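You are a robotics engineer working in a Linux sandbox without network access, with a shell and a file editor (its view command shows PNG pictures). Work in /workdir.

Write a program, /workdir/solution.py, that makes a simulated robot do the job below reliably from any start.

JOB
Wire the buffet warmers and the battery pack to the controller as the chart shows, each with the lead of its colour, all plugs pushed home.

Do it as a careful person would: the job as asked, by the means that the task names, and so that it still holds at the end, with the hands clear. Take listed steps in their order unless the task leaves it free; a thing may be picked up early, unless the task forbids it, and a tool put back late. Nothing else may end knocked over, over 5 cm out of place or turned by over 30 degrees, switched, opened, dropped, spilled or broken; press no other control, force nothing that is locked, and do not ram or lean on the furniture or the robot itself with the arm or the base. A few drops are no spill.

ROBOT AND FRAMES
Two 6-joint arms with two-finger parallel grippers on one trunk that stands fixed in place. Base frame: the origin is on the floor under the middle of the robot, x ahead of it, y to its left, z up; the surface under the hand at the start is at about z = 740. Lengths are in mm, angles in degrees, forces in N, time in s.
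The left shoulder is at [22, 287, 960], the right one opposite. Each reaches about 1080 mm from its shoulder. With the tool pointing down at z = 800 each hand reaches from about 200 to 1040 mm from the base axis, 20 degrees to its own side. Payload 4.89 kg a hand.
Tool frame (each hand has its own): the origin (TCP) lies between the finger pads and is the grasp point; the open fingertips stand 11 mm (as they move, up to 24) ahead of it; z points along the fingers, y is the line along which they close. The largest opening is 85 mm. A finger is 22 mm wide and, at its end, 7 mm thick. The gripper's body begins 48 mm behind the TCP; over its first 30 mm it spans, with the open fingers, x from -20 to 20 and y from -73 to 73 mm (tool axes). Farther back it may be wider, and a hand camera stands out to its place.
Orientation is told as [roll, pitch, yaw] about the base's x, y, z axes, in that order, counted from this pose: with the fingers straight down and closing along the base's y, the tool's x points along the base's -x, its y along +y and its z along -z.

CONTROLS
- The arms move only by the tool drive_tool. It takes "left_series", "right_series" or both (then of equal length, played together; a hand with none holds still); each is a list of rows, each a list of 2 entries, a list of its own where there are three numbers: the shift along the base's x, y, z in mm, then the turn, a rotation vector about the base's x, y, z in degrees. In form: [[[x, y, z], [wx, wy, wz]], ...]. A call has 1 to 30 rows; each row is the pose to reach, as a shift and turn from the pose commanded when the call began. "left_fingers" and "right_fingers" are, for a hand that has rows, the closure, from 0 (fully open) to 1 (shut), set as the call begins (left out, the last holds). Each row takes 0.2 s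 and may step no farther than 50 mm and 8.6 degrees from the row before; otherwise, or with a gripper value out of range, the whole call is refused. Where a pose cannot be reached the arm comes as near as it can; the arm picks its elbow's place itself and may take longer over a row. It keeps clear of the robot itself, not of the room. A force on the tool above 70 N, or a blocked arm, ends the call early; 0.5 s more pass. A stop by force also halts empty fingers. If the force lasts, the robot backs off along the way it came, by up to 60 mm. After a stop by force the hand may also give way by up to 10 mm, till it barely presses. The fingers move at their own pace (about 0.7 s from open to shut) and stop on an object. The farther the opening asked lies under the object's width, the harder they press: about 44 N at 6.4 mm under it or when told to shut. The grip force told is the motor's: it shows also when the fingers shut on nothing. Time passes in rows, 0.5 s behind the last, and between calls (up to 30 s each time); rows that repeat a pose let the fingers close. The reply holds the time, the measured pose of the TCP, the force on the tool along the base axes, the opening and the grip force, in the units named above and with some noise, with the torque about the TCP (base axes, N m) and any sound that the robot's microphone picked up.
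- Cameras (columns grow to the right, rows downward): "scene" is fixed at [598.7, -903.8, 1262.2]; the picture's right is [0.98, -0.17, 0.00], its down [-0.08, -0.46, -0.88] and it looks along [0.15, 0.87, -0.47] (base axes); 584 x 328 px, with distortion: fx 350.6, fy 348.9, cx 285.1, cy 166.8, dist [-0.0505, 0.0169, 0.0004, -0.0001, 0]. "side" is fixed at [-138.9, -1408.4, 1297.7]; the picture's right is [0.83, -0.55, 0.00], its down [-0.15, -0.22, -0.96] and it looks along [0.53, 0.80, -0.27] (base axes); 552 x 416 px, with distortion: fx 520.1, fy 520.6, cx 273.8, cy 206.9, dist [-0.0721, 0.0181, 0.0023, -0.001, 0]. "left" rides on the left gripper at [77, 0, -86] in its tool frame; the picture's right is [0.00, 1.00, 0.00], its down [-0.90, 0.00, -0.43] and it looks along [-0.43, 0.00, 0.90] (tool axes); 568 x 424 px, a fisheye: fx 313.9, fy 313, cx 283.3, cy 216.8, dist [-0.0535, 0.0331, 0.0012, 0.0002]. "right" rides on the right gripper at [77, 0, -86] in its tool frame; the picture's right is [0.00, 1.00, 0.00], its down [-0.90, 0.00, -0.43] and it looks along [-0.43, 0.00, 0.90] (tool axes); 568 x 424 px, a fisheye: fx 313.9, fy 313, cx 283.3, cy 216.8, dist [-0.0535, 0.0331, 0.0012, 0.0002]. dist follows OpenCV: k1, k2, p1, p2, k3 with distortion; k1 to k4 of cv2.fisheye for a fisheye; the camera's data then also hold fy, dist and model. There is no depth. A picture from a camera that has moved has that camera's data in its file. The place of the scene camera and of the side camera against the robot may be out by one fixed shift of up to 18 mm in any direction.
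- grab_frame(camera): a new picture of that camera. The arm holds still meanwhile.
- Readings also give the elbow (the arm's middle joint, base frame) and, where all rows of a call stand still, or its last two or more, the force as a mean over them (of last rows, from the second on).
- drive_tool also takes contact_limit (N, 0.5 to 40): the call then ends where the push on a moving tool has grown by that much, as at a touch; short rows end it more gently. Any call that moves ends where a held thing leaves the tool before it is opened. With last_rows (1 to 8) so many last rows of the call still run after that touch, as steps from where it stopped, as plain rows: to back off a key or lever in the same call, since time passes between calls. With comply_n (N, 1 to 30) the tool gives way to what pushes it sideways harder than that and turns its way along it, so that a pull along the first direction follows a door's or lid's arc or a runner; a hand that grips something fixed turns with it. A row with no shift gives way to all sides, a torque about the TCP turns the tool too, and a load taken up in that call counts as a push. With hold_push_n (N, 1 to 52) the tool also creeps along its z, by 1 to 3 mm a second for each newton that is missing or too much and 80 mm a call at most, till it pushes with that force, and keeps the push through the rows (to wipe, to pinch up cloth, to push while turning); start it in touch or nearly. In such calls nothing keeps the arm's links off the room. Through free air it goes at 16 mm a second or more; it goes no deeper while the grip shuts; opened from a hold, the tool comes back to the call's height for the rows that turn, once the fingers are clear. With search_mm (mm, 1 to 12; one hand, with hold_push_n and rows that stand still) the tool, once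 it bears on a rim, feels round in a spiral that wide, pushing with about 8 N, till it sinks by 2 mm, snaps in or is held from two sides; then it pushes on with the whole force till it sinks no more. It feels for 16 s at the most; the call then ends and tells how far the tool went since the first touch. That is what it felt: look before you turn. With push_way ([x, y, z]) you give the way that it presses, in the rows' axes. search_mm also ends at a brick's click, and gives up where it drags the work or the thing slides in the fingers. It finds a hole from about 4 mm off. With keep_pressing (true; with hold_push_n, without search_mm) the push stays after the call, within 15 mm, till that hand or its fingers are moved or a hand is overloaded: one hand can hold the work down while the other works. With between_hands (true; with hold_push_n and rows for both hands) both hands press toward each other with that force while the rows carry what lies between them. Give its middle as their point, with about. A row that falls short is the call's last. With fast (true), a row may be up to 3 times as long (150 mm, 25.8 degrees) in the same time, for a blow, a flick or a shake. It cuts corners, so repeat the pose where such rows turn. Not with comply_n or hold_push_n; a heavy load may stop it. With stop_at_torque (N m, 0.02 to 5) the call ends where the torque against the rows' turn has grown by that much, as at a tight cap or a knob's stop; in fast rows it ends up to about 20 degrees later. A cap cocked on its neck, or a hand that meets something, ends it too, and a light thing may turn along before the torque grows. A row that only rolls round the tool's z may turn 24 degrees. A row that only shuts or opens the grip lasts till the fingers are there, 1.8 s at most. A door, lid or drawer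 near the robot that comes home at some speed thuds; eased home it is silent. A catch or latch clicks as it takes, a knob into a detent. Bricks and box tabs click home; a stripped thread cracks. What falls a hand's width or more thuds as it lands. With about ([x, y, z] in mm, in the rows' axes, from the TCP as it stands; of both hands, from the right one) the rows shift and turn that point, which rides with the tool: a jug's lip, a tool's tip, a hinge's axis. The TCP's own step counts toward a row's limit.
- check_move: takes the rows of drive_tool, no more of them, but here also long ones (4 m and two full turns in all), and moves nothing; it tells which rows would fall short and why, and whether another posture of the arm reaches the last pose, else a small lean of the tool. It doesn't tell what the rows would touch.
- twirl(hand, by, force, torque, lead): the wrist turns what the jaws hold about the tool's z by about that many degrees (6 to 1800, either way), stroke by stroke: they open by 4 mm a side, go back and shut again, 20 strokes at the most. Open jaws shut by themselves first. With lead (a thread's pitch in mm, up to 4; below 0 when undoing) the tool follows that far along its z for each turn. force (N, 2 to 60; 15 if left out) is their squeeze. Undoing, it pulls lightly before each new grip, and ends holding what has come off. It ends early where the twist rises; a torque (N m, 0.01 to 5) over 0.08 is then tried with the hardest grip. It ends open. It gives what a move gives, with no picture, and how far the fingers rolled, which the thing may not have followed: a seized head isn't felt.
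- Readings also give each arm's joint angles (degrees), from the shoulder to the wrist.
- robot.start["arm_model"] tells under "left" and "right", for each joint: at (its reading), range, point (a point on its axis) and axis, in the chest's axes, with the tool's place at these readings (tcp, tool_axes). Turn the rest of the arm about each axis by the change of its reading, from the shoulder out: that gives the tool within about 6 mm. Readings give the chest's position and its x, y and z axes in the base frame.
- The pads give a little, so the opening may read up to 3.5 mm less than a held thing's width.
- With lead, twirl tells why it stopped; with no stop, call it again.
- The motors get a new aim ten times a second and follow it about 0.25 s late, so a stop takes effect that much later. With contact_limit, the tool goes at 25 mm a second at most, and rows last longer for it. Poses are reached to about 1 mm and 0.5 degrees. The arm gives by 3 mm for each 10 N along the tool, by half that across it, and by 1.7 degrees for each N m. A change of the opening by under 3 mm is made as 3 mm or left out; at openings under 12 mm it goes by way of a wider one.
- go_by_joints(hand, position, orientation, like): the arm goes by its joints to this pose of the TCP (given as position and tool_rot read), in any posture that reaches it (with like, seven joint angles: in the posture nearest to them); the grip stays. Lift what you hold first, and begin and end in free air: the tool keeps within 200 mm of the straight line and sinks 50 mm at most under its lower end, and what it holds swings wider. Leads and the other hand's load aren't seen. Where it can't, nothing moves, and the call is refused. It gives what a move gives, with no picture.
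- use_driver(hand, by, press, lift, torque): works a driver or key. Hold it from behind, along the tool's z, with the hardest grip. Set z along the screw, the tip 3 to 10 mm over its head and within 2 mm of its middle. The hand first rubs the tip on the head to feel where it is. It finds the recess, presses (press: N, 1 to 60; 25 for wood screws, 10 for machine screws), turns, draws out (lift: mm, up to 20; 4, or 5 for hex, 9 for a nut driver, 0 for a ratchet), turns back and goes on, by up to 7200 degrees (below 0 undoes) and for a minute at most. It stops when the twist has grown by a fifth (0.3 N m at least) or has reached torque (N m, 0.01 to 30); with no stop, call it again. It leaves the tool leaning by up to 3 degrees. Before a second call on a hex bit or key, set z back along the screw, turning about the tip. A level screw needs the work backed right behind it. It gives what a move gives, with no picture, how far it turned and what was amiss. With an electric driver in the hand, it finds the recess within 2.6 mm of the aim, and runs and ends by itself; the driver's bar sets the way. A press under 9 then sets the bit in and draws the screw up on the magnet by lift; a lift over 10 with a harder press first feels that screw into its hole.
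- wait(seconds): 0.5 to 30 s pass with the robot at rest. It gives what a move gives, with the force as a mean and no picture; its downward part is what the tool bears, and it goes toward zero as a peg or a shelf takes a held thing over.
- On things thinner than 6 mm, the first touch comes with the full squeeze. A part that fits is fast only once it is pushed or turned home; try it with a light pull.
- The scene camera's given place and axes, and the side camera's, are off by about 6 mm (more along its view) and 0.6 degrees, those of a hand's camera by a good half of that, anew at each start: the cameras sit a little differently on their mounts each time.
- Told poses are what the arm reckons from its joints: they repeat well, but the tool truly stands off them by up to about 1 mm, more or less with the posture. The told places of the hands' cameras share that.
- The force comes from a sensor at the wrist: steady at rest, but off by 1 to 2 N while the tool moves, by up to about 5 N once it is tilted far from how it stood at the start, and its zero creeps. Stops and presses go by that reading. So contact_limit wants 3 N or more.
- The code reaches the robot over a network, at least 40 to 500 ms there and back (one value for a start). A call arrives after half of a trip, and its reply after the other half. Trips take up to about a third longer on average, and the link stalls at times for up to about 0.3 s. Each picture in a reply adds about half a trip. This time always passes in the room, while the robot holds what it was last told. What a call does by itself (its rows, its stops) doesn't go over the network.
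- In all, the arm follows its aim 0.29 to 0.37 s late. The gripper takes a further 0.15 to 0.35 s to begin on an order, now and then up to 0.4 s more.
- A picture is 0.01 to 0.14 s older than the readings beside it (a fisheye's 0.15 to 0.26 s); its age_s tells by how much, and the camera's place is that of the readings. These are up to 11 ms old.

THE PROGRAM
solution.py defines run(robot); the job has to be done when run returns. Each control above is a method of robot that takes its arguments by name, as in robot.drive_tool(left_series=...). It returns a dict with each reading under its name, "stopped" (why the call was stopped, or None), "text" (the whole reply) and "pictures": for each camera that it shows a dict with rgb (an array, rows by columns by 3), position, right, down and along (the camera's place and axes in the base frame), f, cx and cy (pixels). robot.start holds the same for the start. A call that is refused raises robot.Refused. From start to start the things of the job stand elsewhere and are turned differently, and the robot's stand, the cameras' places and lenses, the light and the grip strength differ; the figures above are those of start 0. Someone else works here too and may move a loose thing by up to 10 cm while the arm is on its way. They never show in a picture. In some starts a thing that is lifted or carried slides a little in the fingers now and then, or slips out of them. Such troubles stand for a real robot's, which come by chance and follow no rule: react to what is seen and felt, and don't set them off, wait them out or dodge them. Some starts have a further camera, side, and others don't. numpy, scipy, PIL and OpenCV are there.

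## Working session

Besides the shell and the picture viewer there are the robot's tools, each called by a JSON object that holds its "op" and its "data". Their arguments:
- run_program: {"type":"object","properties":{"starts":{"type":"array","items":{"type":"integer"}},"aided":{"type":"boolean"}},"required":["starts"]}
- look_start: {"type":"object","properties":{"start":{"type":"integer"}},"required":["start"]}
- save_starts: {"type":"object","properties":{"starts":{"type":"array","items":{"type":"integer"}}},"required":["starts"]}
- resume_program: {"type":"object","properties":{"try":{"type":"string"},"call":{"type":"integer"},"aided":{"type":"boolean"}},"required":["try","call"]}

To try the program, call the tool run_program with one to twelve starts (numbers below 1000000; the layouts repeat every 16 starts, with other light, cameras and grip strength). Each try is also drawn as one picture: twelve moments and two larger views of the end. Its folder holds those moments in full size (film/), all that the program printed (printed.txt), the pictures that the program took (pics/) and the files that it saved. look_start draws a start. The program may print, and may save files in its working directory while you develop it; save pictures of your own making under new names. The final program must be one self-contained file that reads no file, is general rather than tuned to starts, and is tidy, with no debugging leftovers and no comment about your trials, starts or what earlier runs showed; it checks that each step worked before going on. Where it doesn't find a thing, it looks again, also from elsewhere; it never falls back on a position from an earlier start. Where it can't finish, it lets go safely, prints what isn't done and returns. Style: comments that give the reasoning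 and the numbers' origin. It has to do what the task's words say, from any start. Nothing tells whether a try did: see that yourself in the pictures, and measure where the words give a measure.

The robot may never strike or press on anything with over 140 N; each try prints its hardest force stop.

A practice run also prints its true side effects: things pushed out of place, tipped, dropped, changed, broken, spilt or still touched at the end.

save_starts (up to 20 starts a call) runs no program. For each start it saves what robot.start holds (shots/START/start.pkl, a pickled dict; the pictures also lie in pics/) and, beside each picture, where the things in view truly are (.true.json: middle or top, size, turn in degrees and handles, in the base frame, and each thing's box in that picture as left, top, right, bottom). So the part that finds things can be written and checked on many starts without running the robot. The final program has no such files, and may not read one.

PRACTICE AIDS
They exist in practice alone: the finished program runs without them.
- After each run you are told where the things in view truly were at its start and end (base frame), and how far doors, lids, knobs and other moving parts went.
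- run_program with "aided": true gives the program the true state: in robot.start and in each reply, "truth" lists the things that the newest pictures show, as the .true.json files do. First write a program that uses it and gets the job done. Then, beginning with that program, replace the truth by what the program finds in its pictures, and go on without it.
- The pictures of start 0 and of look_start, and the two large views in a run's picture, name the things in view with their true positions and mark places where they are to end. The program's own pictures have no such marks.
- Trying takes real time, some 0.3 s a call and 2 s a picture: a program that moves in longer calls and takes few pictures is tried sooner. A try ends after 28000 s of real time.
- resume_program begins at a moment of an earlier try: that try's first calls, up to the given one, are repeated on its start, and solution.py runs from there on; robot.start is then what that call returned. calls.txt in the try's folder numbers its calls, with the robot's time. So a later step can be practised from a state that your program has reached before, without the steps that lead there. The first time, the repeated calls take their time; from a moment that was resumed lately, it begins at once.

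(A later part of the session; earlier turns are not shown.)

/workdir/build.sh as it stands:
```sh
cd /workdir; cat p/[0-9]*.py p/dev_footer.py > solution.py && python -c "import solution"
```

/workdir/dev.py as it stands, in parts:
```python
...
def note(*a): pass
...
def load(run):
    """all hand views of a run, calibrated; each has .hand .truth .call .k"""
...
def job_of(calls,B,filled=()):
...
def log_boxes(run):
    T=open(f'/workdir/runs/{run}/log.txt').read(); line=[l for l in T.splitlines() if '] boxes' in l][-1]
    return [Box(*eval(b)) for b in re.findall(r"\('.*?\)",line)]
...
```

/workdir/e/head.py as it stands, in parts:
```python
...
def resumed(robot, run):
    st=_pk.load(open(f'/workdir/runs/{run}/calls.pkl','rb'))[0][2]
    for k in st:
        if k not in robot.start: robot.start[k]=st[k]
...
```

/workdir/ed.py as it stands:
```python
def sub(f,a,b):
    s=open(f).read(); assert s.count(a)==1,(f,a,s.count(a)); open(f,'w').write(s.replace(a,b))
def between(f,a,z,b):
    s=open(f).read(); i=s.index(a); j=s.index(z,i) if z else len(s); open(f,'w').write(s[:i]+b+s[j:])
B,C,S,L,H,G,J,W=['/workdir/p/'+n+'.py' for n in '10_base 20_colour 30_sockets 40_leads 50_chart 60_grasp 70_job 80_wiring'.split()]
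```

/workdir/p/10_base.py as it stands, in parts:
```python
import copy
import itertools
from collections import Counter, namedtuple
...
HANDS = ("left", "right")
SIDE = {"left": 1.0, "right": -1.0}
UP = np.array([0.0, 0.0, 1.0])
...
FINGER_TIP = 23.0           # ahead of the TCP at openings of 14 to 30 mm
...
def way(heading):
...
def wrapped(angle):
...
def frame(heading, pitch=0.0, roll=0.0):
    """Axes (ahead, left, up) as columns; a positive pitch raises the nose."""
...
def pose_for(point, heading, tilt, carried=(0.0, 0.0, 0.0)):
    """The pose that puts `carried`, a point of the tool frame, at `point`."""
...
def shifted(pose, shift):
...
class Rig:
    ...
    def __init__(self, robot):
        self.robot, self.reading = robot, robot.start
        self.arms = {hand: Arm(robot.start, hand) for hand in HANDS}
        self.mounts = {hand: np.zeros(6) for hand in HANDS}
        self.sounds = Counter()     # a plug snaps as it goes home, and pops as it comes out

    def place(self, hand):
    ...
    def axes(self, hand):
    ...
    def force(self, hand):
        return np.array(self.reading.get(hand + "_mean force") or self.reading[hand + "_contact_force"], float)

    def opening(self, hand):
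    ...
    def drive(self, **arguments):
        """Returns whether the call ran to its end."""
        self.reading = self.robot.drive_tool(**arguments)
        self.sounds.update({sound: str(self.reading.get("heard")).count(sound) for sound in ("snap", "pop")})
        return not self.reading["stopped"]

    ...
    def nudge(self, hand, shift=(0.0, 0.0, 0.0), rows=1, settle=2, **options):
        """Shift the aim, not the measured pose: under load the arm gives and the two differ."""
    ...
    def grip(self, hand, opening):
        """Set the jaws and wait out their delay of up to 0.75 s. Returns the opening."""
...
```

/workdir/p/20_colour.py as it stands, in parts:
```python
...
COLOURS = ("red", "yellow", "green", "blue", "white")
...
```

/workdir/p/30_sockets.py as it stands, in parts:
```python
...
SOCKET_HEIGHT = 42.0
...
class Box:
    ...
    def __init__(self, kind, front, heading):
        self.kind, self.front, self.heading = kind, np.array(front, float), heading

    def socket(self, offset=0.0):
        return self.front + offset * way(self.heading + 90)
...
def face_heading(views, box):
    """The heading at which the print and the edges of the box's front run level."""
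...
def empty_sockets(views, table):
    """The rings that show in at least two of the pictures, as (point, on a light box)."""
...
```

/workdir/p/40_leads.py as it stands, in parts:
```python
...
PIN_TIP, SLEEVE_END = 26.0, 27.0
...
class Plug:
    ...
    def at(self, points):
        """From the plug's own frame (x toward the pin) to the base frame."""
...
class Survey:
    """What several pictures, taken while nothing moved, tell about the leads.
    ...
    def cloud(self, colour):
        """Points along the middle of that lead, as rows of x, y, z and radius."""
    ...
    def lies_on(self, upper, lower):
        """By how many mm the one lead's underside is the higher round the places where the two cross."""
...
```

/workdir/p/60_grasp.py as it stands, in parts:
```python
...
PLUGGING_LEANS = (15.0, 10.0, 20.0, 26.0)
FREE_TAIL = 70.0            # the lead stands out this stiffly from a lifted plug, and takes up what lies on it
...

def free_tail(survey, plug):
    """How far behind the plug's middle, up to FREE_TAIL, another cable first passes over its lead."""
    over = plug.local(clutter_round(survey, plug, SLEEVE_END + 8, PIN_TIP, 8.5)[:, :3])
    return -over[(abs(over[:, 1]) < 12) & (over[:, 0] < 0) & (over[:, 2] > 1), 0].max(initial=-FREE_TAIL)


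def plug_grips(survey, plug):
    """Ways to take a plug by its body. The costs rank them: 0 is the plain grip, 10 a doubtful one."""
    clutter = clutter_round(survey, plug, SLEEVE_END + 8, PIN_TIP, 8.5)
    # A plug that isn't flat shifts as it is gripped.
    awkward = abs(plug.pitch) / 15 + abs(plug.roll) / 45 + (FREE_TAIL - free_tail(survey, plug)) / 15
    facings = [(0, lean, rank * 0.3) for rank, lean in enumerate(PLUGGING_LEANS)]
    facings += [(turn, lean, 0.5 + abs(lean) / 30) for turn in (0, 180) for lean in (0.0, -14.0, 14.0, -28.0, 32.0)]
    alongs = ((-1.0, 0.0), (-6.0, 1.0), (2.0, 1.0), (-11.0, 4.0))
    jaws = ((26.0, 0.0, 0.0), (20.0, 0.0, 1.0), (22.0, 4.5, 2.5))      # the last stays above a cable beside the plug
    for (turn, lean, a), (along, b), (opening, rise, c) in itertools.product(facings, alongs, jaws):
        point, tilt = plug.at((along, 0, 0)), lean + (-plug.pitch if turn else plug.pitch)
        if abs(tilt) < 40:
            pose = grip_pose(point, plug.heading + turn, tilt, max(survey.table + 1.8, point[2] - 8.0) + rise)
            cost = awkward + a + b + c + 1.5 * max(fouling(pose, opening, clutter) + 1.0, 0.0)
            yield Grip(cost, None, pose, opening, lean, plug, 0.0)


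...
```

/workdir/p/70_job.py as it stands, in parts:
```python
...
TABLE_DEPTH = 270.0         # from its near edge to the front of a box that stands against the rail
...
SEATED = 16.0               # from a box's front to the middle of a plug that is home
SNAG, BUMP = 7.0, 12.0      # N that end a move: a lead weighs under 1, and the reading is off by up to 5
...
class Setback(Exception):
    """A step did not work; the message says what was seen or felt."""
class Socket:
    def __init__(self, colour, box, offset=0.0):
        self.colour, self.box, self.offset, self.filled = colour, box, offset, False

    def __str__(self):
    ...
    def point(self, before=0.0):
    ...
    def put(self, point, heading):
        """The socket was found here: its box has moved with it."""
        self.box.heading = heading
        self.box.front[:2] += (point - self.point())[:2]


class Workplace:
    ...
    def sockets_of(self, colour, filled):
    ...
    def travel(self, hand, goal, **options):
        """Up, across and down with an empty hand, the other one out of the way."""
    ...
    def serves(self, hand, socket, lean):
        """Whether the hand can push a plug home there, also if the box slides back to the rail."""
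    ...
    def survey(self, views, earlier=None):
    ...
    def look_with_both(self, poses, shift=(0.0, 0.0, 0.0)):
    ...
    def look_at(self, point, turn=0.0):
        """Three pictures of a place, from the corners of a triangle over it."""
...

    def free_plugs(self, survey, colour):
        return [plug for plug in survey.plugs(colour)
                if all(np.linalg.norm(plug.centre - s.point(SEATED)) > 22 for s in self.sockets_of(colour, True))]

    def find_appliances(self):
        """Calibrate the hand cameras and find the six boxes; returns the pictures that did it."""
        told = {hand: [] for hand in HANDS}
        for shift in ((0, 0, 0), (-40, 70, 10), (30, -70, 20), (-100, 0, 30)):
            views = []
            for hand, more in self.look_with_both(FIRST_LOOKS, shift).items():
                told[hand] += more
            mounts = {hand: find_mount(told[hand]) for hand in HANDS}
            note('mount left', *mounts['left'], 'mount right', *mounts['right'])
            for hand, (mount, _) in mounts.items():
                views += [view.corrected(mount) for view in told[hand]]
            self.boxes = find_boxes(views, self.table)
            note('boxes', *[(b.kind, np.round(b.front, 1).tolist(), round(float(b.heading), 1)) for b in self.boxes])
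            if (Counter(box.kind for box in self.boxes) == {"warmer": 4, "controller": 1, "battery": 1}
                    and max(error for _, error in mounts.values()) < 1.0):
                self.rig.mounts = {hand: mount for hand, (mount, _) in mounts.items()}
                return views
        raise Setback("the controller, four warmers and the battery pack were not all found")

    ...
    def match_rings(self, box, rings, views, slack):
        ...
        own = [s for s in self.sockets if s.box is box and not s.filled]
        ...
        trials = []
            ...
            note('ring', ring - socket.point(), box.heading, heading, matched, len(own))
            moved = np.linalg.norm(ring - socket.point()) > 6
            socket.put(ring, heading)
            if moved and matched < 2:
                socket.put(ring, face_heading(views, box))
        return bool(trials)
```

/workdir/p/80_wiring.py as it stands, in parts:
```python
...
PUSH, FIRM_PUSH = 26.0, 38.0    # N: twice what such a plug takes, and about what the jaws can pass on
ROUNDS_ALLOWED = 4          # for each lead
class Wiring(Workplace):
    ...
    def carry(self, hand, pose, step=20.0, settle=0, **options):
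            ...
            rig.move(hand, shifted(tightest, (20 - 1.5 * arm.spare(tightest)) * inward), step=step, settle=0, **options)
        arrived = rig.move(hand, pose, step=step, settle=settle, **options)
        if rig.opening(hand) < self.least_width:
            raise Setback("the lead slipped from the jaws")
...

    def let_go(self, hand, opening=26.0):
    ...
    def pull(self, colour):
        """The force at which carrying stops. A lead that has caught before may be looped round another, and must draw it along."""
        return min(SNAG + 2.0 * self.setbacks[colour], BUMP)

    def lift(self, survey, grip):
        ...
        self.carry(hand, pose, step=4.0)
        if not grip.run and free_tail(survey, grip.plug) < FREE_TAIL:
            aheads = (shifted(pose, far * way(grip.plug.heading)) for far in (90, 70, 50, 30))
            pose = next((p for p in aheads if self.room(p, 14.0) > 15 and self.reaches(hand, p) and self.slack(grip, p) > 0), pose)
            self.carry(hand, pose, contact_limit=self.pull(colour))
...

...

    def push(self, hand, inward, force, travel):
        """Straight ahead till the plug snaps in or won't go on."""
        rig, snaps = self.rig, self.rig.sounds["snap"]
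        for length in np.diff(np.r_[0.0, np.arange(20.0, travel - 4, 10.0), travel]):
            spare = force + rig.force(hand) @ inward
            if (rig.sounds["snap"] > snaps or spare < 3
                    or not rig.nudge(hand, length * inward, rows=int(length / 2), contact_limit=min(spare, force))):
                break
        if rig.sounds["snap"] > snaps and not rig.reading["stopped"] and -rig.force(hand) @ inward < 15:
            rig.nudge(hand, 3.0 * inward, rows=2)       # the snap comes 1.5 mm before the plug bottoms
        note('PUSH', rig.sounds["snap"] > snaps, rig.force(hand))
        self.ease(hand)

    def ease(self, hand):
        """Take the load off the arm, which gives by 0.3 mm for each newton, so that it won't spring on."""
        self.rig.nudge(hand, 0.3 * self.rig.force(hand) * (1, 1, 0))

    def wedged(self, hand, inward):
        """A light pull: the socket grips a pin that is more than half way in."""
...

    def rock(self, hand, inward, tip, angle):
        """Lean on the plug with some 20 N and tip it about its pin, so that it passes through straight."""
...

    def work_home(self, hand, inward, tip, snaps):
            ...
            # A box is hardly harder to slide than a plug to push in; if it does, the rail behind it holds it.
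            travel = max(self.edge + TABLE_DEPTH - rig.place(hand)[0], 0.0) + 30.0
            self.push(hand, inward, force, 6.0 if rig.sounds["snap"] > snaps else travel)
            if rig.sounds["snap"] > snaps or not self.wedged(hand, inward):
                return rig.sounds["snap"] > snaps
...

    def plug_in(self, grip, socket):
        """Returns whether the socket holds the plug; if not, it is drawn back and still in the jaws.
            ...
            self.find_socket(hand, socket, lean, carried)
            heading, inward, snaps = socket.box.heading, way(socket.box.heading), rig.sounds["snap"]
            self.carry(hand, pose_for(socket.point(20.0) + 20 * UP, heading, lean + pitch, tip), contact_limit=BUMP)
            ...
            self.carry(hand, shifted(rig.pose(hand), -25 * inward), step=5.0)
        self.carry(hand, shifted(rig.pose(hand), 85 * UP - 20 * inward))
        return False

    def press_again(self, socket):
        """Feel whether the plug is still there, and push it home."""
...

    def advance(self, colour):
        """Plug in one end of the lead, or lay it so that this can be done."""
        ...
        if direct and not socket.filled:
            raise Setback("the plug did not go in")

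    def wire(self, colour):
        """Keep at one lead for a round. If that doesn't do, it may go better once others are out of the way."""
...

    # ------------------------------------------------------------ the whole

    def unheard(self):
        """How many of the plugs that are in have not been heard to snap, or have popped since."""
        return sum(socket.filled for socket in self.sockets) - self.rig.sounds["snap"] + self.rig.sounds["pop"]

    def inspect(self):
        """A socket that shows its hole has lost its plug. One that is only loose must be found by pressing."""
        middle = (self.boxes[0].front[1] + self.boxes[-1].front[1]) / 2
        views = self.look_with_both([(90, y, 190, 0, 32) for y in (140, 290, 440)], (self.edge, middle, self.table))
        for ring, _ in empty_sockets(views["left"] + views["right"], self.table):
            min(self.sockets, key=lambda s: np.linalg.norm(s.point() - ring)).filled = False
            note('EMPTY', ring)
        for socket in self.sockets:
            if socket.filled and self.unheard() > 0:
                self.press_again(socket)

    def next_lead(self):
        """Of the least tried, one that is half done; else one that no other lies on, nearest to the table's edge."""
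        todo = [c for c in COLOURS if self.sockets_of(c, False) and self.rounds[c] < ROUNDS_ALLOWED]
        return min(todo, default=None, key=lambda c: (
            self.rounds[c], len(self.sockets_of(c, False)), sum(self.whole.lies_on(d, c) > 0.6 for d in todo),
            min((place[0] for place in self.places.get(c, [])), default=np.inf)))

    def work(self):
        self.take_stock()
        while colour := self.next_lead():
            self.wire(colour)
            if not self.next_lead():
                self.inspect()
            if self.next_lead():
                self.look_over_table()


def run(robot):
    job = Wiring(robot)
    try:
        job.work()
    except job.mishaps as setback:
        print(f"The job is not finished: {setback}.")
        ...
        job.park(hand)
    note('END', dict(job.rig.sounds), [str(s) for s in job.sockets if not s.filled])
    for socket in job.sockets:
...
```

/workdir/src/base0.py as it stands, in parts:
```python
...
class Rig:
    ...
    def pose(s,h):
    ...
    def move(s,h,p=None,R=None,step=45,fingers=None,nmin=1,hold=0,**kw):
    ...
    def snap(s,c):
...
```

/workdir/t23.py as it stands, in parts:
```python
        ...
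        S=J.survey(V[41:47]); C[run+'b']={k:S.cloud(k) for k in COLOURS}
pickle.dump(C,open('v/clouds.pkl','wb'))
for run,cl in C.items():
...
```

```bash
cd /workdir && cat > sn.py <<'E'
import sys,glob,re
for d in sorted(glob.glob(f'runs/{sys.argv[1]}*')):
    plan='';last='';order=''
    for l in open(d+'/log.txt'):
        if ' PLAN ' in l:
            plan=l; last=''; c=l.split()[3][0]
            if not order.endswith(c): order+=c
        if '  .' in l and ('stopped' in l or 'reach' in l) and float(re.search(r'\[.*?\].*?\[(.*?)\]',l).group(1).split(',')[2])>785 and not last: last=l
        if 'SETBACK' in l and 'held up' in l:
            print(' ',d[9:],plan.split()[3],re.search(r'\] PLAN.*?(\[.*?\]) \S+ \S+ (\S+) \S+ (\S)',plan).groups(),'->',re.sub(r' t .*','',last.strip()))
        if 'PUSHED' in l and ('False [' in l or 'True True' in l) or 'EMPTY' in l or 'Traceback' in l: print('    ',l.strip()[:100])
    print(d[9:],order,[l.strip()[-45:] for l in open(d+'/log.txt') if ' END ' in l])
E
python sn.py 024
```

```text
  start1001 red ('[659.0, -188.3, 766.5, 75.5, 13.9]', '0.0', '[') -> [c105 p36]   . l [762.7, -208.8, 1335.7] [-58.4, -31.0] F [-3.5, -2.5, 3.6] w 14.1
  start1001 white ('[736.0, -129.8, 766.1, 103.8, 10.3]', '0.0', '[') -> [c253 p78]   . r [718.7, -46.0, 914.8] [-11.8, 99.3] F [1.2, -0.8, -0.7] w 14.1
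start1001 grbwy ["[c436 p122] END {'snap': 10, 'pop': 0} []"]
start112 rbwgy ["[c336 p95] END {'snap': 10, 'pop': 0} []"]
  start20011 green ('[792.5, 63.1, 770.3, 85.2, 11.9]', '0.0', '[') -> [c161 p51]   . r [809.1, 117.6, 996.4] [-22.4, 65.4] F [0.9, -0.6, -3.1] w 14.0
start20011 rbgyw ["[c517 p127] END {'snap': 10, 'pop': 0} []"]
  start63 green ('[790.7, -47.1, 766.0, 64.9, 15.4]', '0.0', '[') -> [c312 p87]   . r [823.1, 8.9, 950.7] [-17.8, 57.3] F [-1.1, -0.7, 0.5] w 13.9
start63 brwyg ["[c496 p139] END {'snap': 10, 'pop': 0} []"]
  start65 green ('[698.1, 18.5, 766.4, 90.0, 17.2]', '0.0', '[') -> [c161 p51]   . r [699.5, 108.2, 880.1] [-17.3, 89.6] F [-0.5, -0.7, -0.3] w 14.5
     [c286 p79] PUSHED green plug in the warmer False False [-10.8, 0.7, -0.1] [-0.1, 1.2, 0.3]
     [c294 p80] PUSHED green plug in the warmer True True [1.3, 0.1, 3.6] [-0.6, 0.2, 1.9]
start65 brgyw ["[c458 p122] END {'snap': 10, 'pop': 0} []"]
start70 bgywr ["[c361 p98] END {'snap': 10, 'pop': 0} []"]
start77 grbwy ["[c401 p105] END {'snap': 10, 'pop': 0} []"]
start78 rgbyw ["[c391 p101] END {'snap': 10, 'pop': 0} []"]
     [c253 p73] PUSHED yellow plug in the controller False False [-9.5, -0.5, -0.3] [0.4, -0.5, -0.9]
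     [c263 p74] PUSHED yellow plug in the controller True False [-6.5, -0.1, -5.7] [1.0, -0.7, -0.3]
     [c271 p75] PUSHED yellow plug in the controller True True [1.4, 0.1, -5.7] [2.6, 0.1, -1.0]
  start85 white ('[775.1, -118.9, 765.7, 286.9, -2.2]', '0.0', '[') -> [c299 p85]   . r [749.6, -39.6, 918.3] [-1.0, -67.7] F [1.5, -2.6, -4.8] w 14.1
  start85 white ('[769.5, -111.6, 767.1, 101.3, -11.7]', '0.0', '[') -> [c329 p95]   . r [753.6, -30.3, 909.6] [9.6, 97.9] F [0.1, 0.5, -0.6] w 14.1
     [c433 p113] PUSHED white plug in the controller False False [27.4, -5.4, -3.9] [-0.2, 0.9, -0.7]
     [c469 p124] EMPTY [827.0, -364.5, 782.9]
  start85 yellow ('[807.6, -371.0, 800.2, 354.3, 14.6]', '0.0', 'N') -> [c502 p140]   . r [787.0, -358.9, 895.8] [-14.4, 13.5] F [0.6, 1.3, -6.6] w 14.3
start85 bgrywy ["': 9, 'pop': 1} ['yellow plug in the warmer']"]
start88 bwgry ["[c535 p129] END {'snap': 10, 'pop': 0} []"]
     [c283 p77] PUSHED yellow plug in the controller False False [-12.8, -1.1, -0.4] [-0.4, -2.5, 0.3]
     [c291 p78] PUSHED yellow plug in the controller True True [-0.4, 0.4, 2.1] [0.1, -0.3, 0.8]
  start98 white ('[810.1, -144.8, 766.6, 285.6, -30.0]', '0.0', '[') -> [c318 p88]   . r [816.8, -135.4, 1288.7] [-36.4, -6.9] F [-0.7, -3.6, -2.2] w 13.9
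  start98 white ('[773.8, -34.4, 767.2, 118.1, 15.4]', '0.0', '[') -> [c369 p101]   . r [736.8, 40.7, 828.6] [-15.3, 116.8] F [1.8, -0.3, -0.3] w 13.9
     [c466 p121] PUSHED white plug in the battery False False [51.7, -0.9, -1.0] [0.4, -1.7, -1.1]
     [c505 p122] PUSHED white plug in the battery True False [10.2, -18.3, 4.8] [0.9, -0.0, -1.5]
start98 brgyw ["[c604 p128] END {'snap': 9, 'pop': 1} []"]
start99 brwgy ["[c373 p99] END {'snap': 10, 'pop': 0} []"]
```

```bash
cd /workdir && cp -r p p_024 && python - <<'E'
from ed import *
# --- rig
sub(B,'''        self.sounds = Counter()     # a plug snaps as it goes home, and pops as it comes out
''','''        self.latched = 0            # plugs heard to snap home, less those heard to pop out
''')
sub(B,'''        self.sounds.update({sound: str(self.reading.get("heard")).count(sound) for sound in ("snap", "pop")})
''','''        heard = str(self.reading.get("heard"))
        self.latched += heard.count("snap") - heard.count("pop")
''')
sub(B,'''        return np.array(self.reading.get(hand + "_mean force") or self.reading[hand + "_contact_force"], float)
''','''        """The mean is the steadier reading, but a stop takes the load off and leaves it out of date."""
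        mean = None if self.reading.get("stopped") else self.reading.get(hand + "_mean force")
        return np.array(mean or self.reading[hand + "_contact_force"], float)
''')
# --- grips
between(G,'def free_tail','def plug_grips','''def way_out(survey, plug):
    """How far to draw the plug ahead before lifting it, and by how much cables that arch over it are then still too near."""
    others = np.vstack([survey.cloud(colour)[:, :3] for colour in COLOURS if colour != plug.colour])
    others = (others - plug.centre) @ frame(plug.heading)
    over = others[(abs(others[:, 1]) < 14) & (others[:, 2] > 4), 0]
    behind, ahead = -over[over < 0].max(initial=-FREE_TAIL), over[over >= 0].min(initial=np.inf) - PIN_TIP - 12
    draw = np.clip(ahead, 0.0, FREE_TAIL - behind)
    return draw, FREE_TAIL - behind - draw + max(-ahead, 0.0)


''')
sub(G,'''    # A plug that isn't flat shifts as it is gripped.
    awkward = abs(plug.pitch) / 15 + abs(plug.roll) / 45 + (FREE_TAIL - free_tail(survey, plug)) / 15
''','''    draw, caught = way_out(survey, plug)
    awkward = abs(plug.pitch) / 15 + abs(plug.roll) / 45 + draw / 40 + caught / 8      # unless flat, it shifts in the jaws
''')
sub(W,'''        if not grip.run and free_tail(survey, grip.plug) < FREE_TAIL:
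            aheads = (shifted(pose, far * way(grip.plug.heading)) for far in (90, 70, 50, 30))
''','''        if not grip.run and (draw := way_out(survey, grip.plug)[0]) > 5:
            aheads = (shifted(pose, far * way(grip.plug.heading)) for far in np.arange(draw, 0, -15))
''')
sub(W,'''        arrived = rig.move(hand, pose, step=step, settle=settle, **options)
        if rig.opening''','''        for _ in range(3):      # a plug that flicks past another lead stops the move too, but leaves no pull
            arrived = rig.move(hand, pose, step=step, settle=settle, **options)
            if arrived or abs(rig.force(hand)[2]) > 4:
                break
        if rig.opening''')
sub(W,"return min(SNAG + 2.0 * self.setbacks[colour], BUMP)","return SNAG + min(self.setbacks[colour], 3)")
# --- boxes and sockets
sub(S,'''        self.kind, self.front, self.heading = kind, np.array(front, float), heading
''','''        self.kind, self.front, self.heading = kind, np.array(front, float), heading
        self.slid = 0.0         # mm since its heading was measured
''')
sub(J,'''        self.colour, self.box, self.offset, self.filled = colour, box, offset, False
''','''        self.colour, self.box, self.offset = colour, box, offset
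        self.filled = self.home = False         # it holds its plug; that was heard to snap
''')
sub(J,'''        self.box.heading = heading
        self.box.front[:2]''','''        self.box.slid += np.linalg.norm((point - self.point())[:2])
        self.box.heading = heading
        self.box.front[:2]''')
sub(J,'''            moved = np.linalg.norm(ring - socket.point()) > 6
            socket.put(ring, heading)
            if moved and matched < 2:
                socket.put(ring, face_heading(views, box))
''','''            socket.put(ring, heading)
            if box.slid > 8 and matched < 2:        # a box turns by at most a degree for each mm that it slides
                socket.put(ring, np.clip(face_heading(views, box), heading - box.slid, heading + box.slid))
                note('face', box.heading)
            box.slid = 0.0
''')
between(J,'    def free_plugs','    def find_appliances','''    def seat_of(self, plug):
        """The socket that this plug sits in, or None. Its box may have been moved since it was last seen."""
        level = abs(plug.centre[2] - self.table - SOCKET_HEIGHT) < 7 and abs(plug.pitch) < 20
        gaps = {socket: np.linalg.norm(plug.centre - socket.point(SEATED)) for socket in self.sockets_of(plug.colour, True)}
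        return min((socket for socket, gap in gaps.items()
                    if gap < 22 or (gap < 110 and level and abs(wrapped(plug.heading - socket.box.heading)) < 35)),
                   key=gaps.get, default=None)

    def free_plugs(self, survey, colour):
        return [plug for plug in survey.plugs(colour) if not self.seat_of(plug)]

''')
# --- plugging
between(W,'    def push(self','    def ease','''    def push(self, hand, inward, force, travel):
        """Straight ahead till the plug snaps in or won't go on."""
        rig, latched = self.rig, self.rig.latched
        for length in np.diff(np.r_[0.0, np.arange(20.0, travel - 4, 10.0), travel]):
            spare = force + rig.force(hand) @ inward
            if (rig.latched > latched or spare < 3
                    or not rig.nudge(hand, length * inward, rows=int(length / 2), contact_limit=min(spare, force))):
                break
        if rig.latched > latched and not rig.reading["stopped"] and -rig.force(hand) @ inward < 15:
            rig.nudge(hand, 3.0 * inward, rows=2)       # the snap comes 1.5 mm before the plug bottoms
        note('PUSH', rig.latched > latched, rig.force(hand))
        self.ease(hand)

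''')
sub(W,'''"""Take the load off the arm, which gives by 0.3 mm for each newton, so that it won't spring on."""
        self.rig.nudge(hand, 0.3 * self''','''"""Take most of the load off the arm, which gives by 0.3 mm for each newton, so that it won't spring on."""
        self.rig.nudge(hand, 0.25 * self''')
between(W,'    def rock(self','    def plug_in','''    def rock(self, hand, inward, tip, turn):
        """Lean on the plug with some 20 N and swing it about its pin, so that it passes through straight."""
        shares = [(0.5, 0.0)] + [(1.0, share) for share in (0.0, 0.2, 0.4, 0.6, 0.8, 1.0, 0.5, 0.0, 0.0, 0.0)]
        rows = [[(7.0 * load * inward).tolist(), (share * turn).tolist()] for load, share in shares]
        self.rig.drive(about=(self.rig.axes(hand) @ tip - 4.0 * inward).tolist(), **{hand + "_series": rows})
        note('ROCK', turn, self.rig.latched, self.rig.force(hand))
        self.ease(hand)

    def work_home(self, hand, socket, tip, latched):
        """Get the held plug home from just before its hole; `latched` is the count of snaps to beat.

        Pulling a wedged plug out would drag the box along. It is rocked instead, and if
        that fails, let go for a moment so that the socket sets it nearly straight.
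        """
        rig, heading = self.rig, socket.box.heading
        inward, across = way(heading), way(heading - 90)
        for force, turns in ((PUSH, (-7 * across, 7 * across, 9 * UP, -9 * UP)), (FIRM_PUSH, ())):
            # A box is hardly harder to slide than a plug to push in; if it does, the rail behind it holds it.
            self.push(hand, inward, force, max(self.edge + TABLE_DEPTH - rig.place(hand)[0], 0.0) + 30.0)
            socket.filled = rig.latched > latched or self.wedged(hand, inward)
            for turn in turns:
                if socket.filled and rig.latched <= latched:
                    self.rock(hand, inward, tip, turn)
            socket.home = rig.latched > latched
            if socket.home or not socket.filled or not turns:
                break
            rig.grip(hand, 22.0)
            rig.nudge(hand, -1.5 * inward)
            if rig.grip(hand, 0.0) < 10:
                socket.filled = False
                raise Setback("the plug fell out of the socket")
        depth = rig.place(hand) + rig.axes(hand) @ tip - socket.point()
        note('PUSHED', socket, socket.filled, socket.home, depth @ frame(heading) - (PIN_TIP - SEATED, 0, 0), rig.force(hand))
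        socket.put(socket.point(PIN_TIP - SEATED) + depth if socket.filled else socket.point(-max(depth @ inward, 0.0)), heading)

''')
between(W,'            heading, inward, snaps = socket.box.heading','        self.carry(hand, shifted(rig.pose(hand), 85 * UP','''            heading, inward, latched = socket.box.heading, way(socket.box.heading), rig.latched
            self.carry(hand, pose_for(socket.point(20.0) + 20 * UP, heading, lean + pitch, tip), contact_limit=BUMP)
            self.carry(hand, pose_for(socket.point(5.0), heading, lean + pitch, tip), step=8.0, settle=1)
            if pitch:
                rig.nudge(hand, settle=4, hold_push_n=10.0, push_way=inward.tolist(), search_mm=7.0)
            self.work_home(hand, socket, tip, latched)
            if socket.filled:
                return True
            self.carry(hand, shifted(rig.pose(hand), -25 * inward), step=5.0)
''')
sub(W,'''            self.push(hand, inward, force, max(self.edge + TABLE_DEPTH - rig.place(hand)[0], 0.0) + 30.0)
''','''            travel = max(self.edge + TABLE_DEPTH - rig.place(hand)[0], 0.0) + 30.0
            self.push(hand, inward, force, 4.0 if rig.latched > latched else travel)
''')
between(W,'    def press_again','    def advance','''    def press_again(self, socket, gaping=False):
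        """Find the plug in its socket afresh, as the box may have slid and turned, and push it home."""
        rig, views = self.rig, self.look_at(socket.point(SEATED))
        plugs = self.survey(views).plugs(socket.colour)
        seated = [plug for plug in plugs if self.seat_of(plug) is socket]
        for plug in seated[:1]:
            socket.put(plug.at((SEATED, 0, 0)), plug.heading)
            # A loose plug stands askew by a few degrees, so the box's front tells the way better.
            socket.put(socket.point(), np.clip(face_heading(views, socket.box), plug.heading - 6, plug.heading + 6))
            note('SEATED', socket, np.r_[plug.centre, plug.heading, plug.pitch], socket.box.heading)
        hands, heading = sorted(HANDS, key=lambda hand: -SIDE[hand] * socket.point()[1]), socket.box.heading
        hand, lean = max(itertools.product(hands, PLUGGING_LEANS), key=lambda choice: self.serves(choice[0], socket, choice[1]))
        self.travel(hand, pose_for(socket.point(SEATED + 4), heading, lean, (0, 0, FINGER_TIP - 3)), opening=30.0)
        try:
            if rig.grip(hand, 0.0) < 10:
                if not seated and (gaping or any(not self.seat_of(plug) for plug in plugs)):
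                    socket.filled = socket.home = False
            elif socket.home:
                self.push(hand, way(heading), PUSH - 6, 12.0)
            else:
                self.work_home(hand, socket, (socket.point(SEATED - PIN_TIP) - rig.place(hand)) @ rig.axes(hand), rig.latched)
                socket.filled = True        # the next look tells whether it stayed
            note('PRESSED', socket, rig.opening(hand), rig.latched)
        finally:
            self.let_go(hand)

    def secure(self, socket, gaping=False):
        """Go on with a plug that is in but has not been heard to snap."""
        for _ in range(3):
            if socket.filled and not socket.home and self.unheard() > 0:
                self.press_again(socket, gaping)

''')
sub(W,'''            raise Setback("the plug did not go in")
''','''            raise Setback("the plug did not go in")
        self.secure(socket)
''')
between(W,'    def unheard','    def work(self','''    def unheard(self):
        """How many of the plugs that are in have not been heard to snap, or have popped since."""
        return sum(socket.filled for socket in self.sockets) - self.rig.latched

    def inspect(self):
        """A socket that seems to show its hole may have lost its plug. One that has only popped must be found by pressing."""
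        middle = (self.boxes[0].front[1] + self.boxes[-1].front[1]) / 2
        views = self.look_with_both([(90, y, 190, 0, 32) for y in (140, 290, 440)], (self.edge, middle, self.table))
        gaping = [min(self.sockets, key=lambda s: np.linalg.norm(s.point() - ring))
                  for ring, _ in empty_sockets(views["left"] + views["right"], self.table)]
        for socket in sorted(self.sockets, key=lambda s: (s not in gaping, s.home)):
            if socket in gaping: note('EMPTY', socket)  # note
            with self.attempt(socket.colour):
                if socket.home and (socket in gaping or sum(s.home for s in self.sockets) > self.rig.latched):
                    self.press_again(socket, socket in gaping)
                self.secure(socket, socket in gaping)

    def hindrance(self, first, second):
        """The harm in wiring one lead before another: it takes up what lies on it, and arches over what lies before its sockets."""
        harm = 4.0 * (self.whole.lies_on(second, first) > 0.6)
        for socket in self.sockets_of(first, False):
            arch = cKDTree([socket.point(before)[:2] for before in range(20, 200, 10)])
            harm += arch.query(self.whole.cloud(second)[:, :2])[0].min(initial=np.inf) < 20
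            harm += 0.5 * sum(arch.query(place[:2])[0] < FREE_TAIL for place in self.places.get(second, []))
        # Else the one nearer to the table's edge goes first, before it can be pushed over.
        nearest = [self.whole.cloud(colour)[:, 0].min(initial=self.edge + TABLE_DEPTH) for colour in (first, second)]
        return harm + (nearest[0] - nearest[1]) / 1000

    def next_lead(self):
        """Of the leads least tried, the first in the order that does the least harm."""
        todo = [c for c in COLOURS if self.sockets_of(c, False) and self.rounds[c] < ROUNDS_ALLOWED]
        todo = [c for c in todo if self.rounds[c] == min(self.rounds[d] for d in todo)]
        harm = {pair: self.hindrance(*pair) for pair in itertools.permutations(todo, 2)}
        order = min(itertools.permutations(todo), key=lambda order: sum(harm[pair] for pair in itertools.combinations(order, 2)))
        return order[0] if order else None

''')
between(W,'    def wire(self','    # ------------------------------------------------------------ the whole','')
sub(W,'''    def unheard(self):''','''    @contextlib.contextmanager
    def attempt(self, colour):
        """A mishap ends one step, not the job."""
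        try:
            yield
        except self.mishaps as setback:
            print(f"{colour} lead: {setback}")
            note('SETBACK', colour, setback if isinstance(setback, Setback) else _tb.format_exc())
            self.setbacks[colour] += 1

    def wire(self, colour):
        """Keep at one lead for a round. If that doesn't do, it may go better once others are out of the way."""
        self.rounds[colour] += 1
        patience = self.setbacks[colour] + 4
        for _ in range(9):
            if self.sockets_of(colour, False) and self.setbacks[colour] < patience:
                with self.attempt(colour):
                    self.advance(colour)

    def unheard(self):''')
sub(B,"import copy\n","import contextlib\nimport copy\n")
sub(W,"dict(job.rig.sounds)","job.rig.latched")
E
grep -n "sounds" p/*.py; sh build.sh; python - <<'E'
from dev import *
C=pickle.load(open('v/clouds.pkl','rb'))
for run,cl in C.items():
    if run.endswith('b'): continue
    c=pickle.load(open(f'runs/{run}/calls.pkl','rb')); J=job_of(c,log_boxes(run)); J.whole=S=Survey([],740); S.clouds=cl
    line=[l for l in open(f'runs/{run}/log.txt') if ' seen ' in l][0]; J.places={k:np.array(v,float) for k,v in eval(line[line.index('{'):]).items()}
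    H={p:J.hindrance(*p) for p in itertools.permutations(COLOURS,2)}; f=lambda o:sum(H[p] for p in itertools.combinations(o,2))
    o=min(itertools.permutations(COLOURS),key=f); old=list(dict.fromkeys(l.split()[3] for l in open(f'runs/{run}/log.txt') if ' PLAN ' in l))
    print(run,int(run[9:])%16,''.join(k[0] for k in o),round(f(o),1),'old',''.join(k[0] for k in old),round(f(old),1),J.next_lead())
E
```

```text
015_start0 0 wgryb 7.2 old rbwgy 10.2 white
015_start19 3 wgybr 4.6 old brwgy 7.9 white
015_start2 2 gybwr 7.3 old brgwy 15.4 green
019_start37 5 byrgw 4.4 old bgryw 7.6 blue
019_start40 8 wgybr 6.1 old brwgy 7.7 white
019_start45 13 brwgy 6.1 old grbwy 9.6 blue
019_start46 14 rwgby 9.5 old rgbyw 10.8 red
022_start49 1 gybrw 6.3 old brgyw 10.3 green
022_start52 4 wgybr 4.5 old gbryw 8.4 white
022_start54 6 wbryg 8.2 old gbwyr 10.8 white
022_start55 7 rbwyg 6.0 old grbyw 13.5 red
022_start57 9 rgwyb 4.6 old rgwyb 4.6 red
022_start58 10 gybrw 4.6 old gbrwy 8.0 green
022_start59 11 wgbyr 7.2 old rbgwy 12.4 white
022_start60 12 wgybr 4.3 old rbwgy 8.5 white
```

```bash
cd /workdir; ls; wc -l p/*.py; cat build.sh; cat p/dev_footer.py
```

```text
X.pkl
build.sh
cl.py
dev.py
e
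ed.py
ins.py
land.py
mont.py
p
p_024
pics
runs
shots
show.py
sn.py
solution.py
src
start0
t1.py
t10.py
t11.py
t12.py
t13.py
t14.py
t15.py
t16.py
t17.py
t18.py
t2.py
t20.py
t21.py
t22.py
t23.py
t24.py
t3.py
t4.py
t5.py
t6.py
t7.py
t8.py
t9.py
tr.py
v
  311 p/10_base.py
   42 p/20_colour.py
  151 p/30_sockets.py
  247 p/40_leads.py
  105 p/50_chart.py
   90 p/60_grasp.py
  248 p/70_job.py
  454 p/80_wiring.py
   33 p/collect.py
   36 p/dev_footer.py
 1717 total
cd /workdir; cat p/[0-9]*.py p/dev_footer.py > solution.py && python -c "import solution"


# ======== development only ========
import pickle as _pickle, time as _time, traceback as _tb
class _Spy:
    def __init__(s, robot):
        s._r=robot; s.start=robot.start; s.Refused=robot.Refused; s.calls=[('start',{},s._strip(robot.start))]; s.npic=0
        s.f=open('log.txt','w')
    def _strip(s,L):
        L=dict(L); L['pictures']={c:{k:v for k,v in p.items() if k!='rgb'} for c,p in (L.get('pictures') or {}).items()}; return L
    def note(s,*a):
        print(f'[c{len(s.calls)-1} p{s.npic}]',*[np.round(x,1).tolist() if isinstance(x,(np.ndarray,np.floating,float)) else x for x in a],file=s.f,flush=True)
    def __getattr__(s,name):
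        def call(**kw):
            try: L=getattr(s._r,name)(**kw)
            except s.Refused as e:
                s.note('REFUSED',name,e); raise
            s.calls.append((name,kw,s._strip(L)))
            if name=='grab_frame': s.npic+=1
            elif name=='drive_tool':
                for h in ('left','right'):
                    if h+'_series' in kw:
                        s.note('  .',h[0],L[h+'_position'],L[h+'_tool_rot'][1:],'F',L[h+'_contact_force'],'w',L[h+'_gripper_width'],'t',L['t'],
                          *[l[:110] for l in L['text'].split('\n') if not l.startswith(('left_','right_','t:','chest','left joints','right joints'))])
            return L
        return call
_run=run
def run(robot):
    global note
    spy=_Spy(robot); note=spy.note; t0=_time.time()
    try: _run(spy)
    except Exception:
        spy.note('CRASH',_tb.format_exc()); raise
    finally:
        spy.note('real',_time.time()-t0,'cpu',_time.process_time())
        _pickle.dump(spy.calls,open('calls.pkl','wb'))
```

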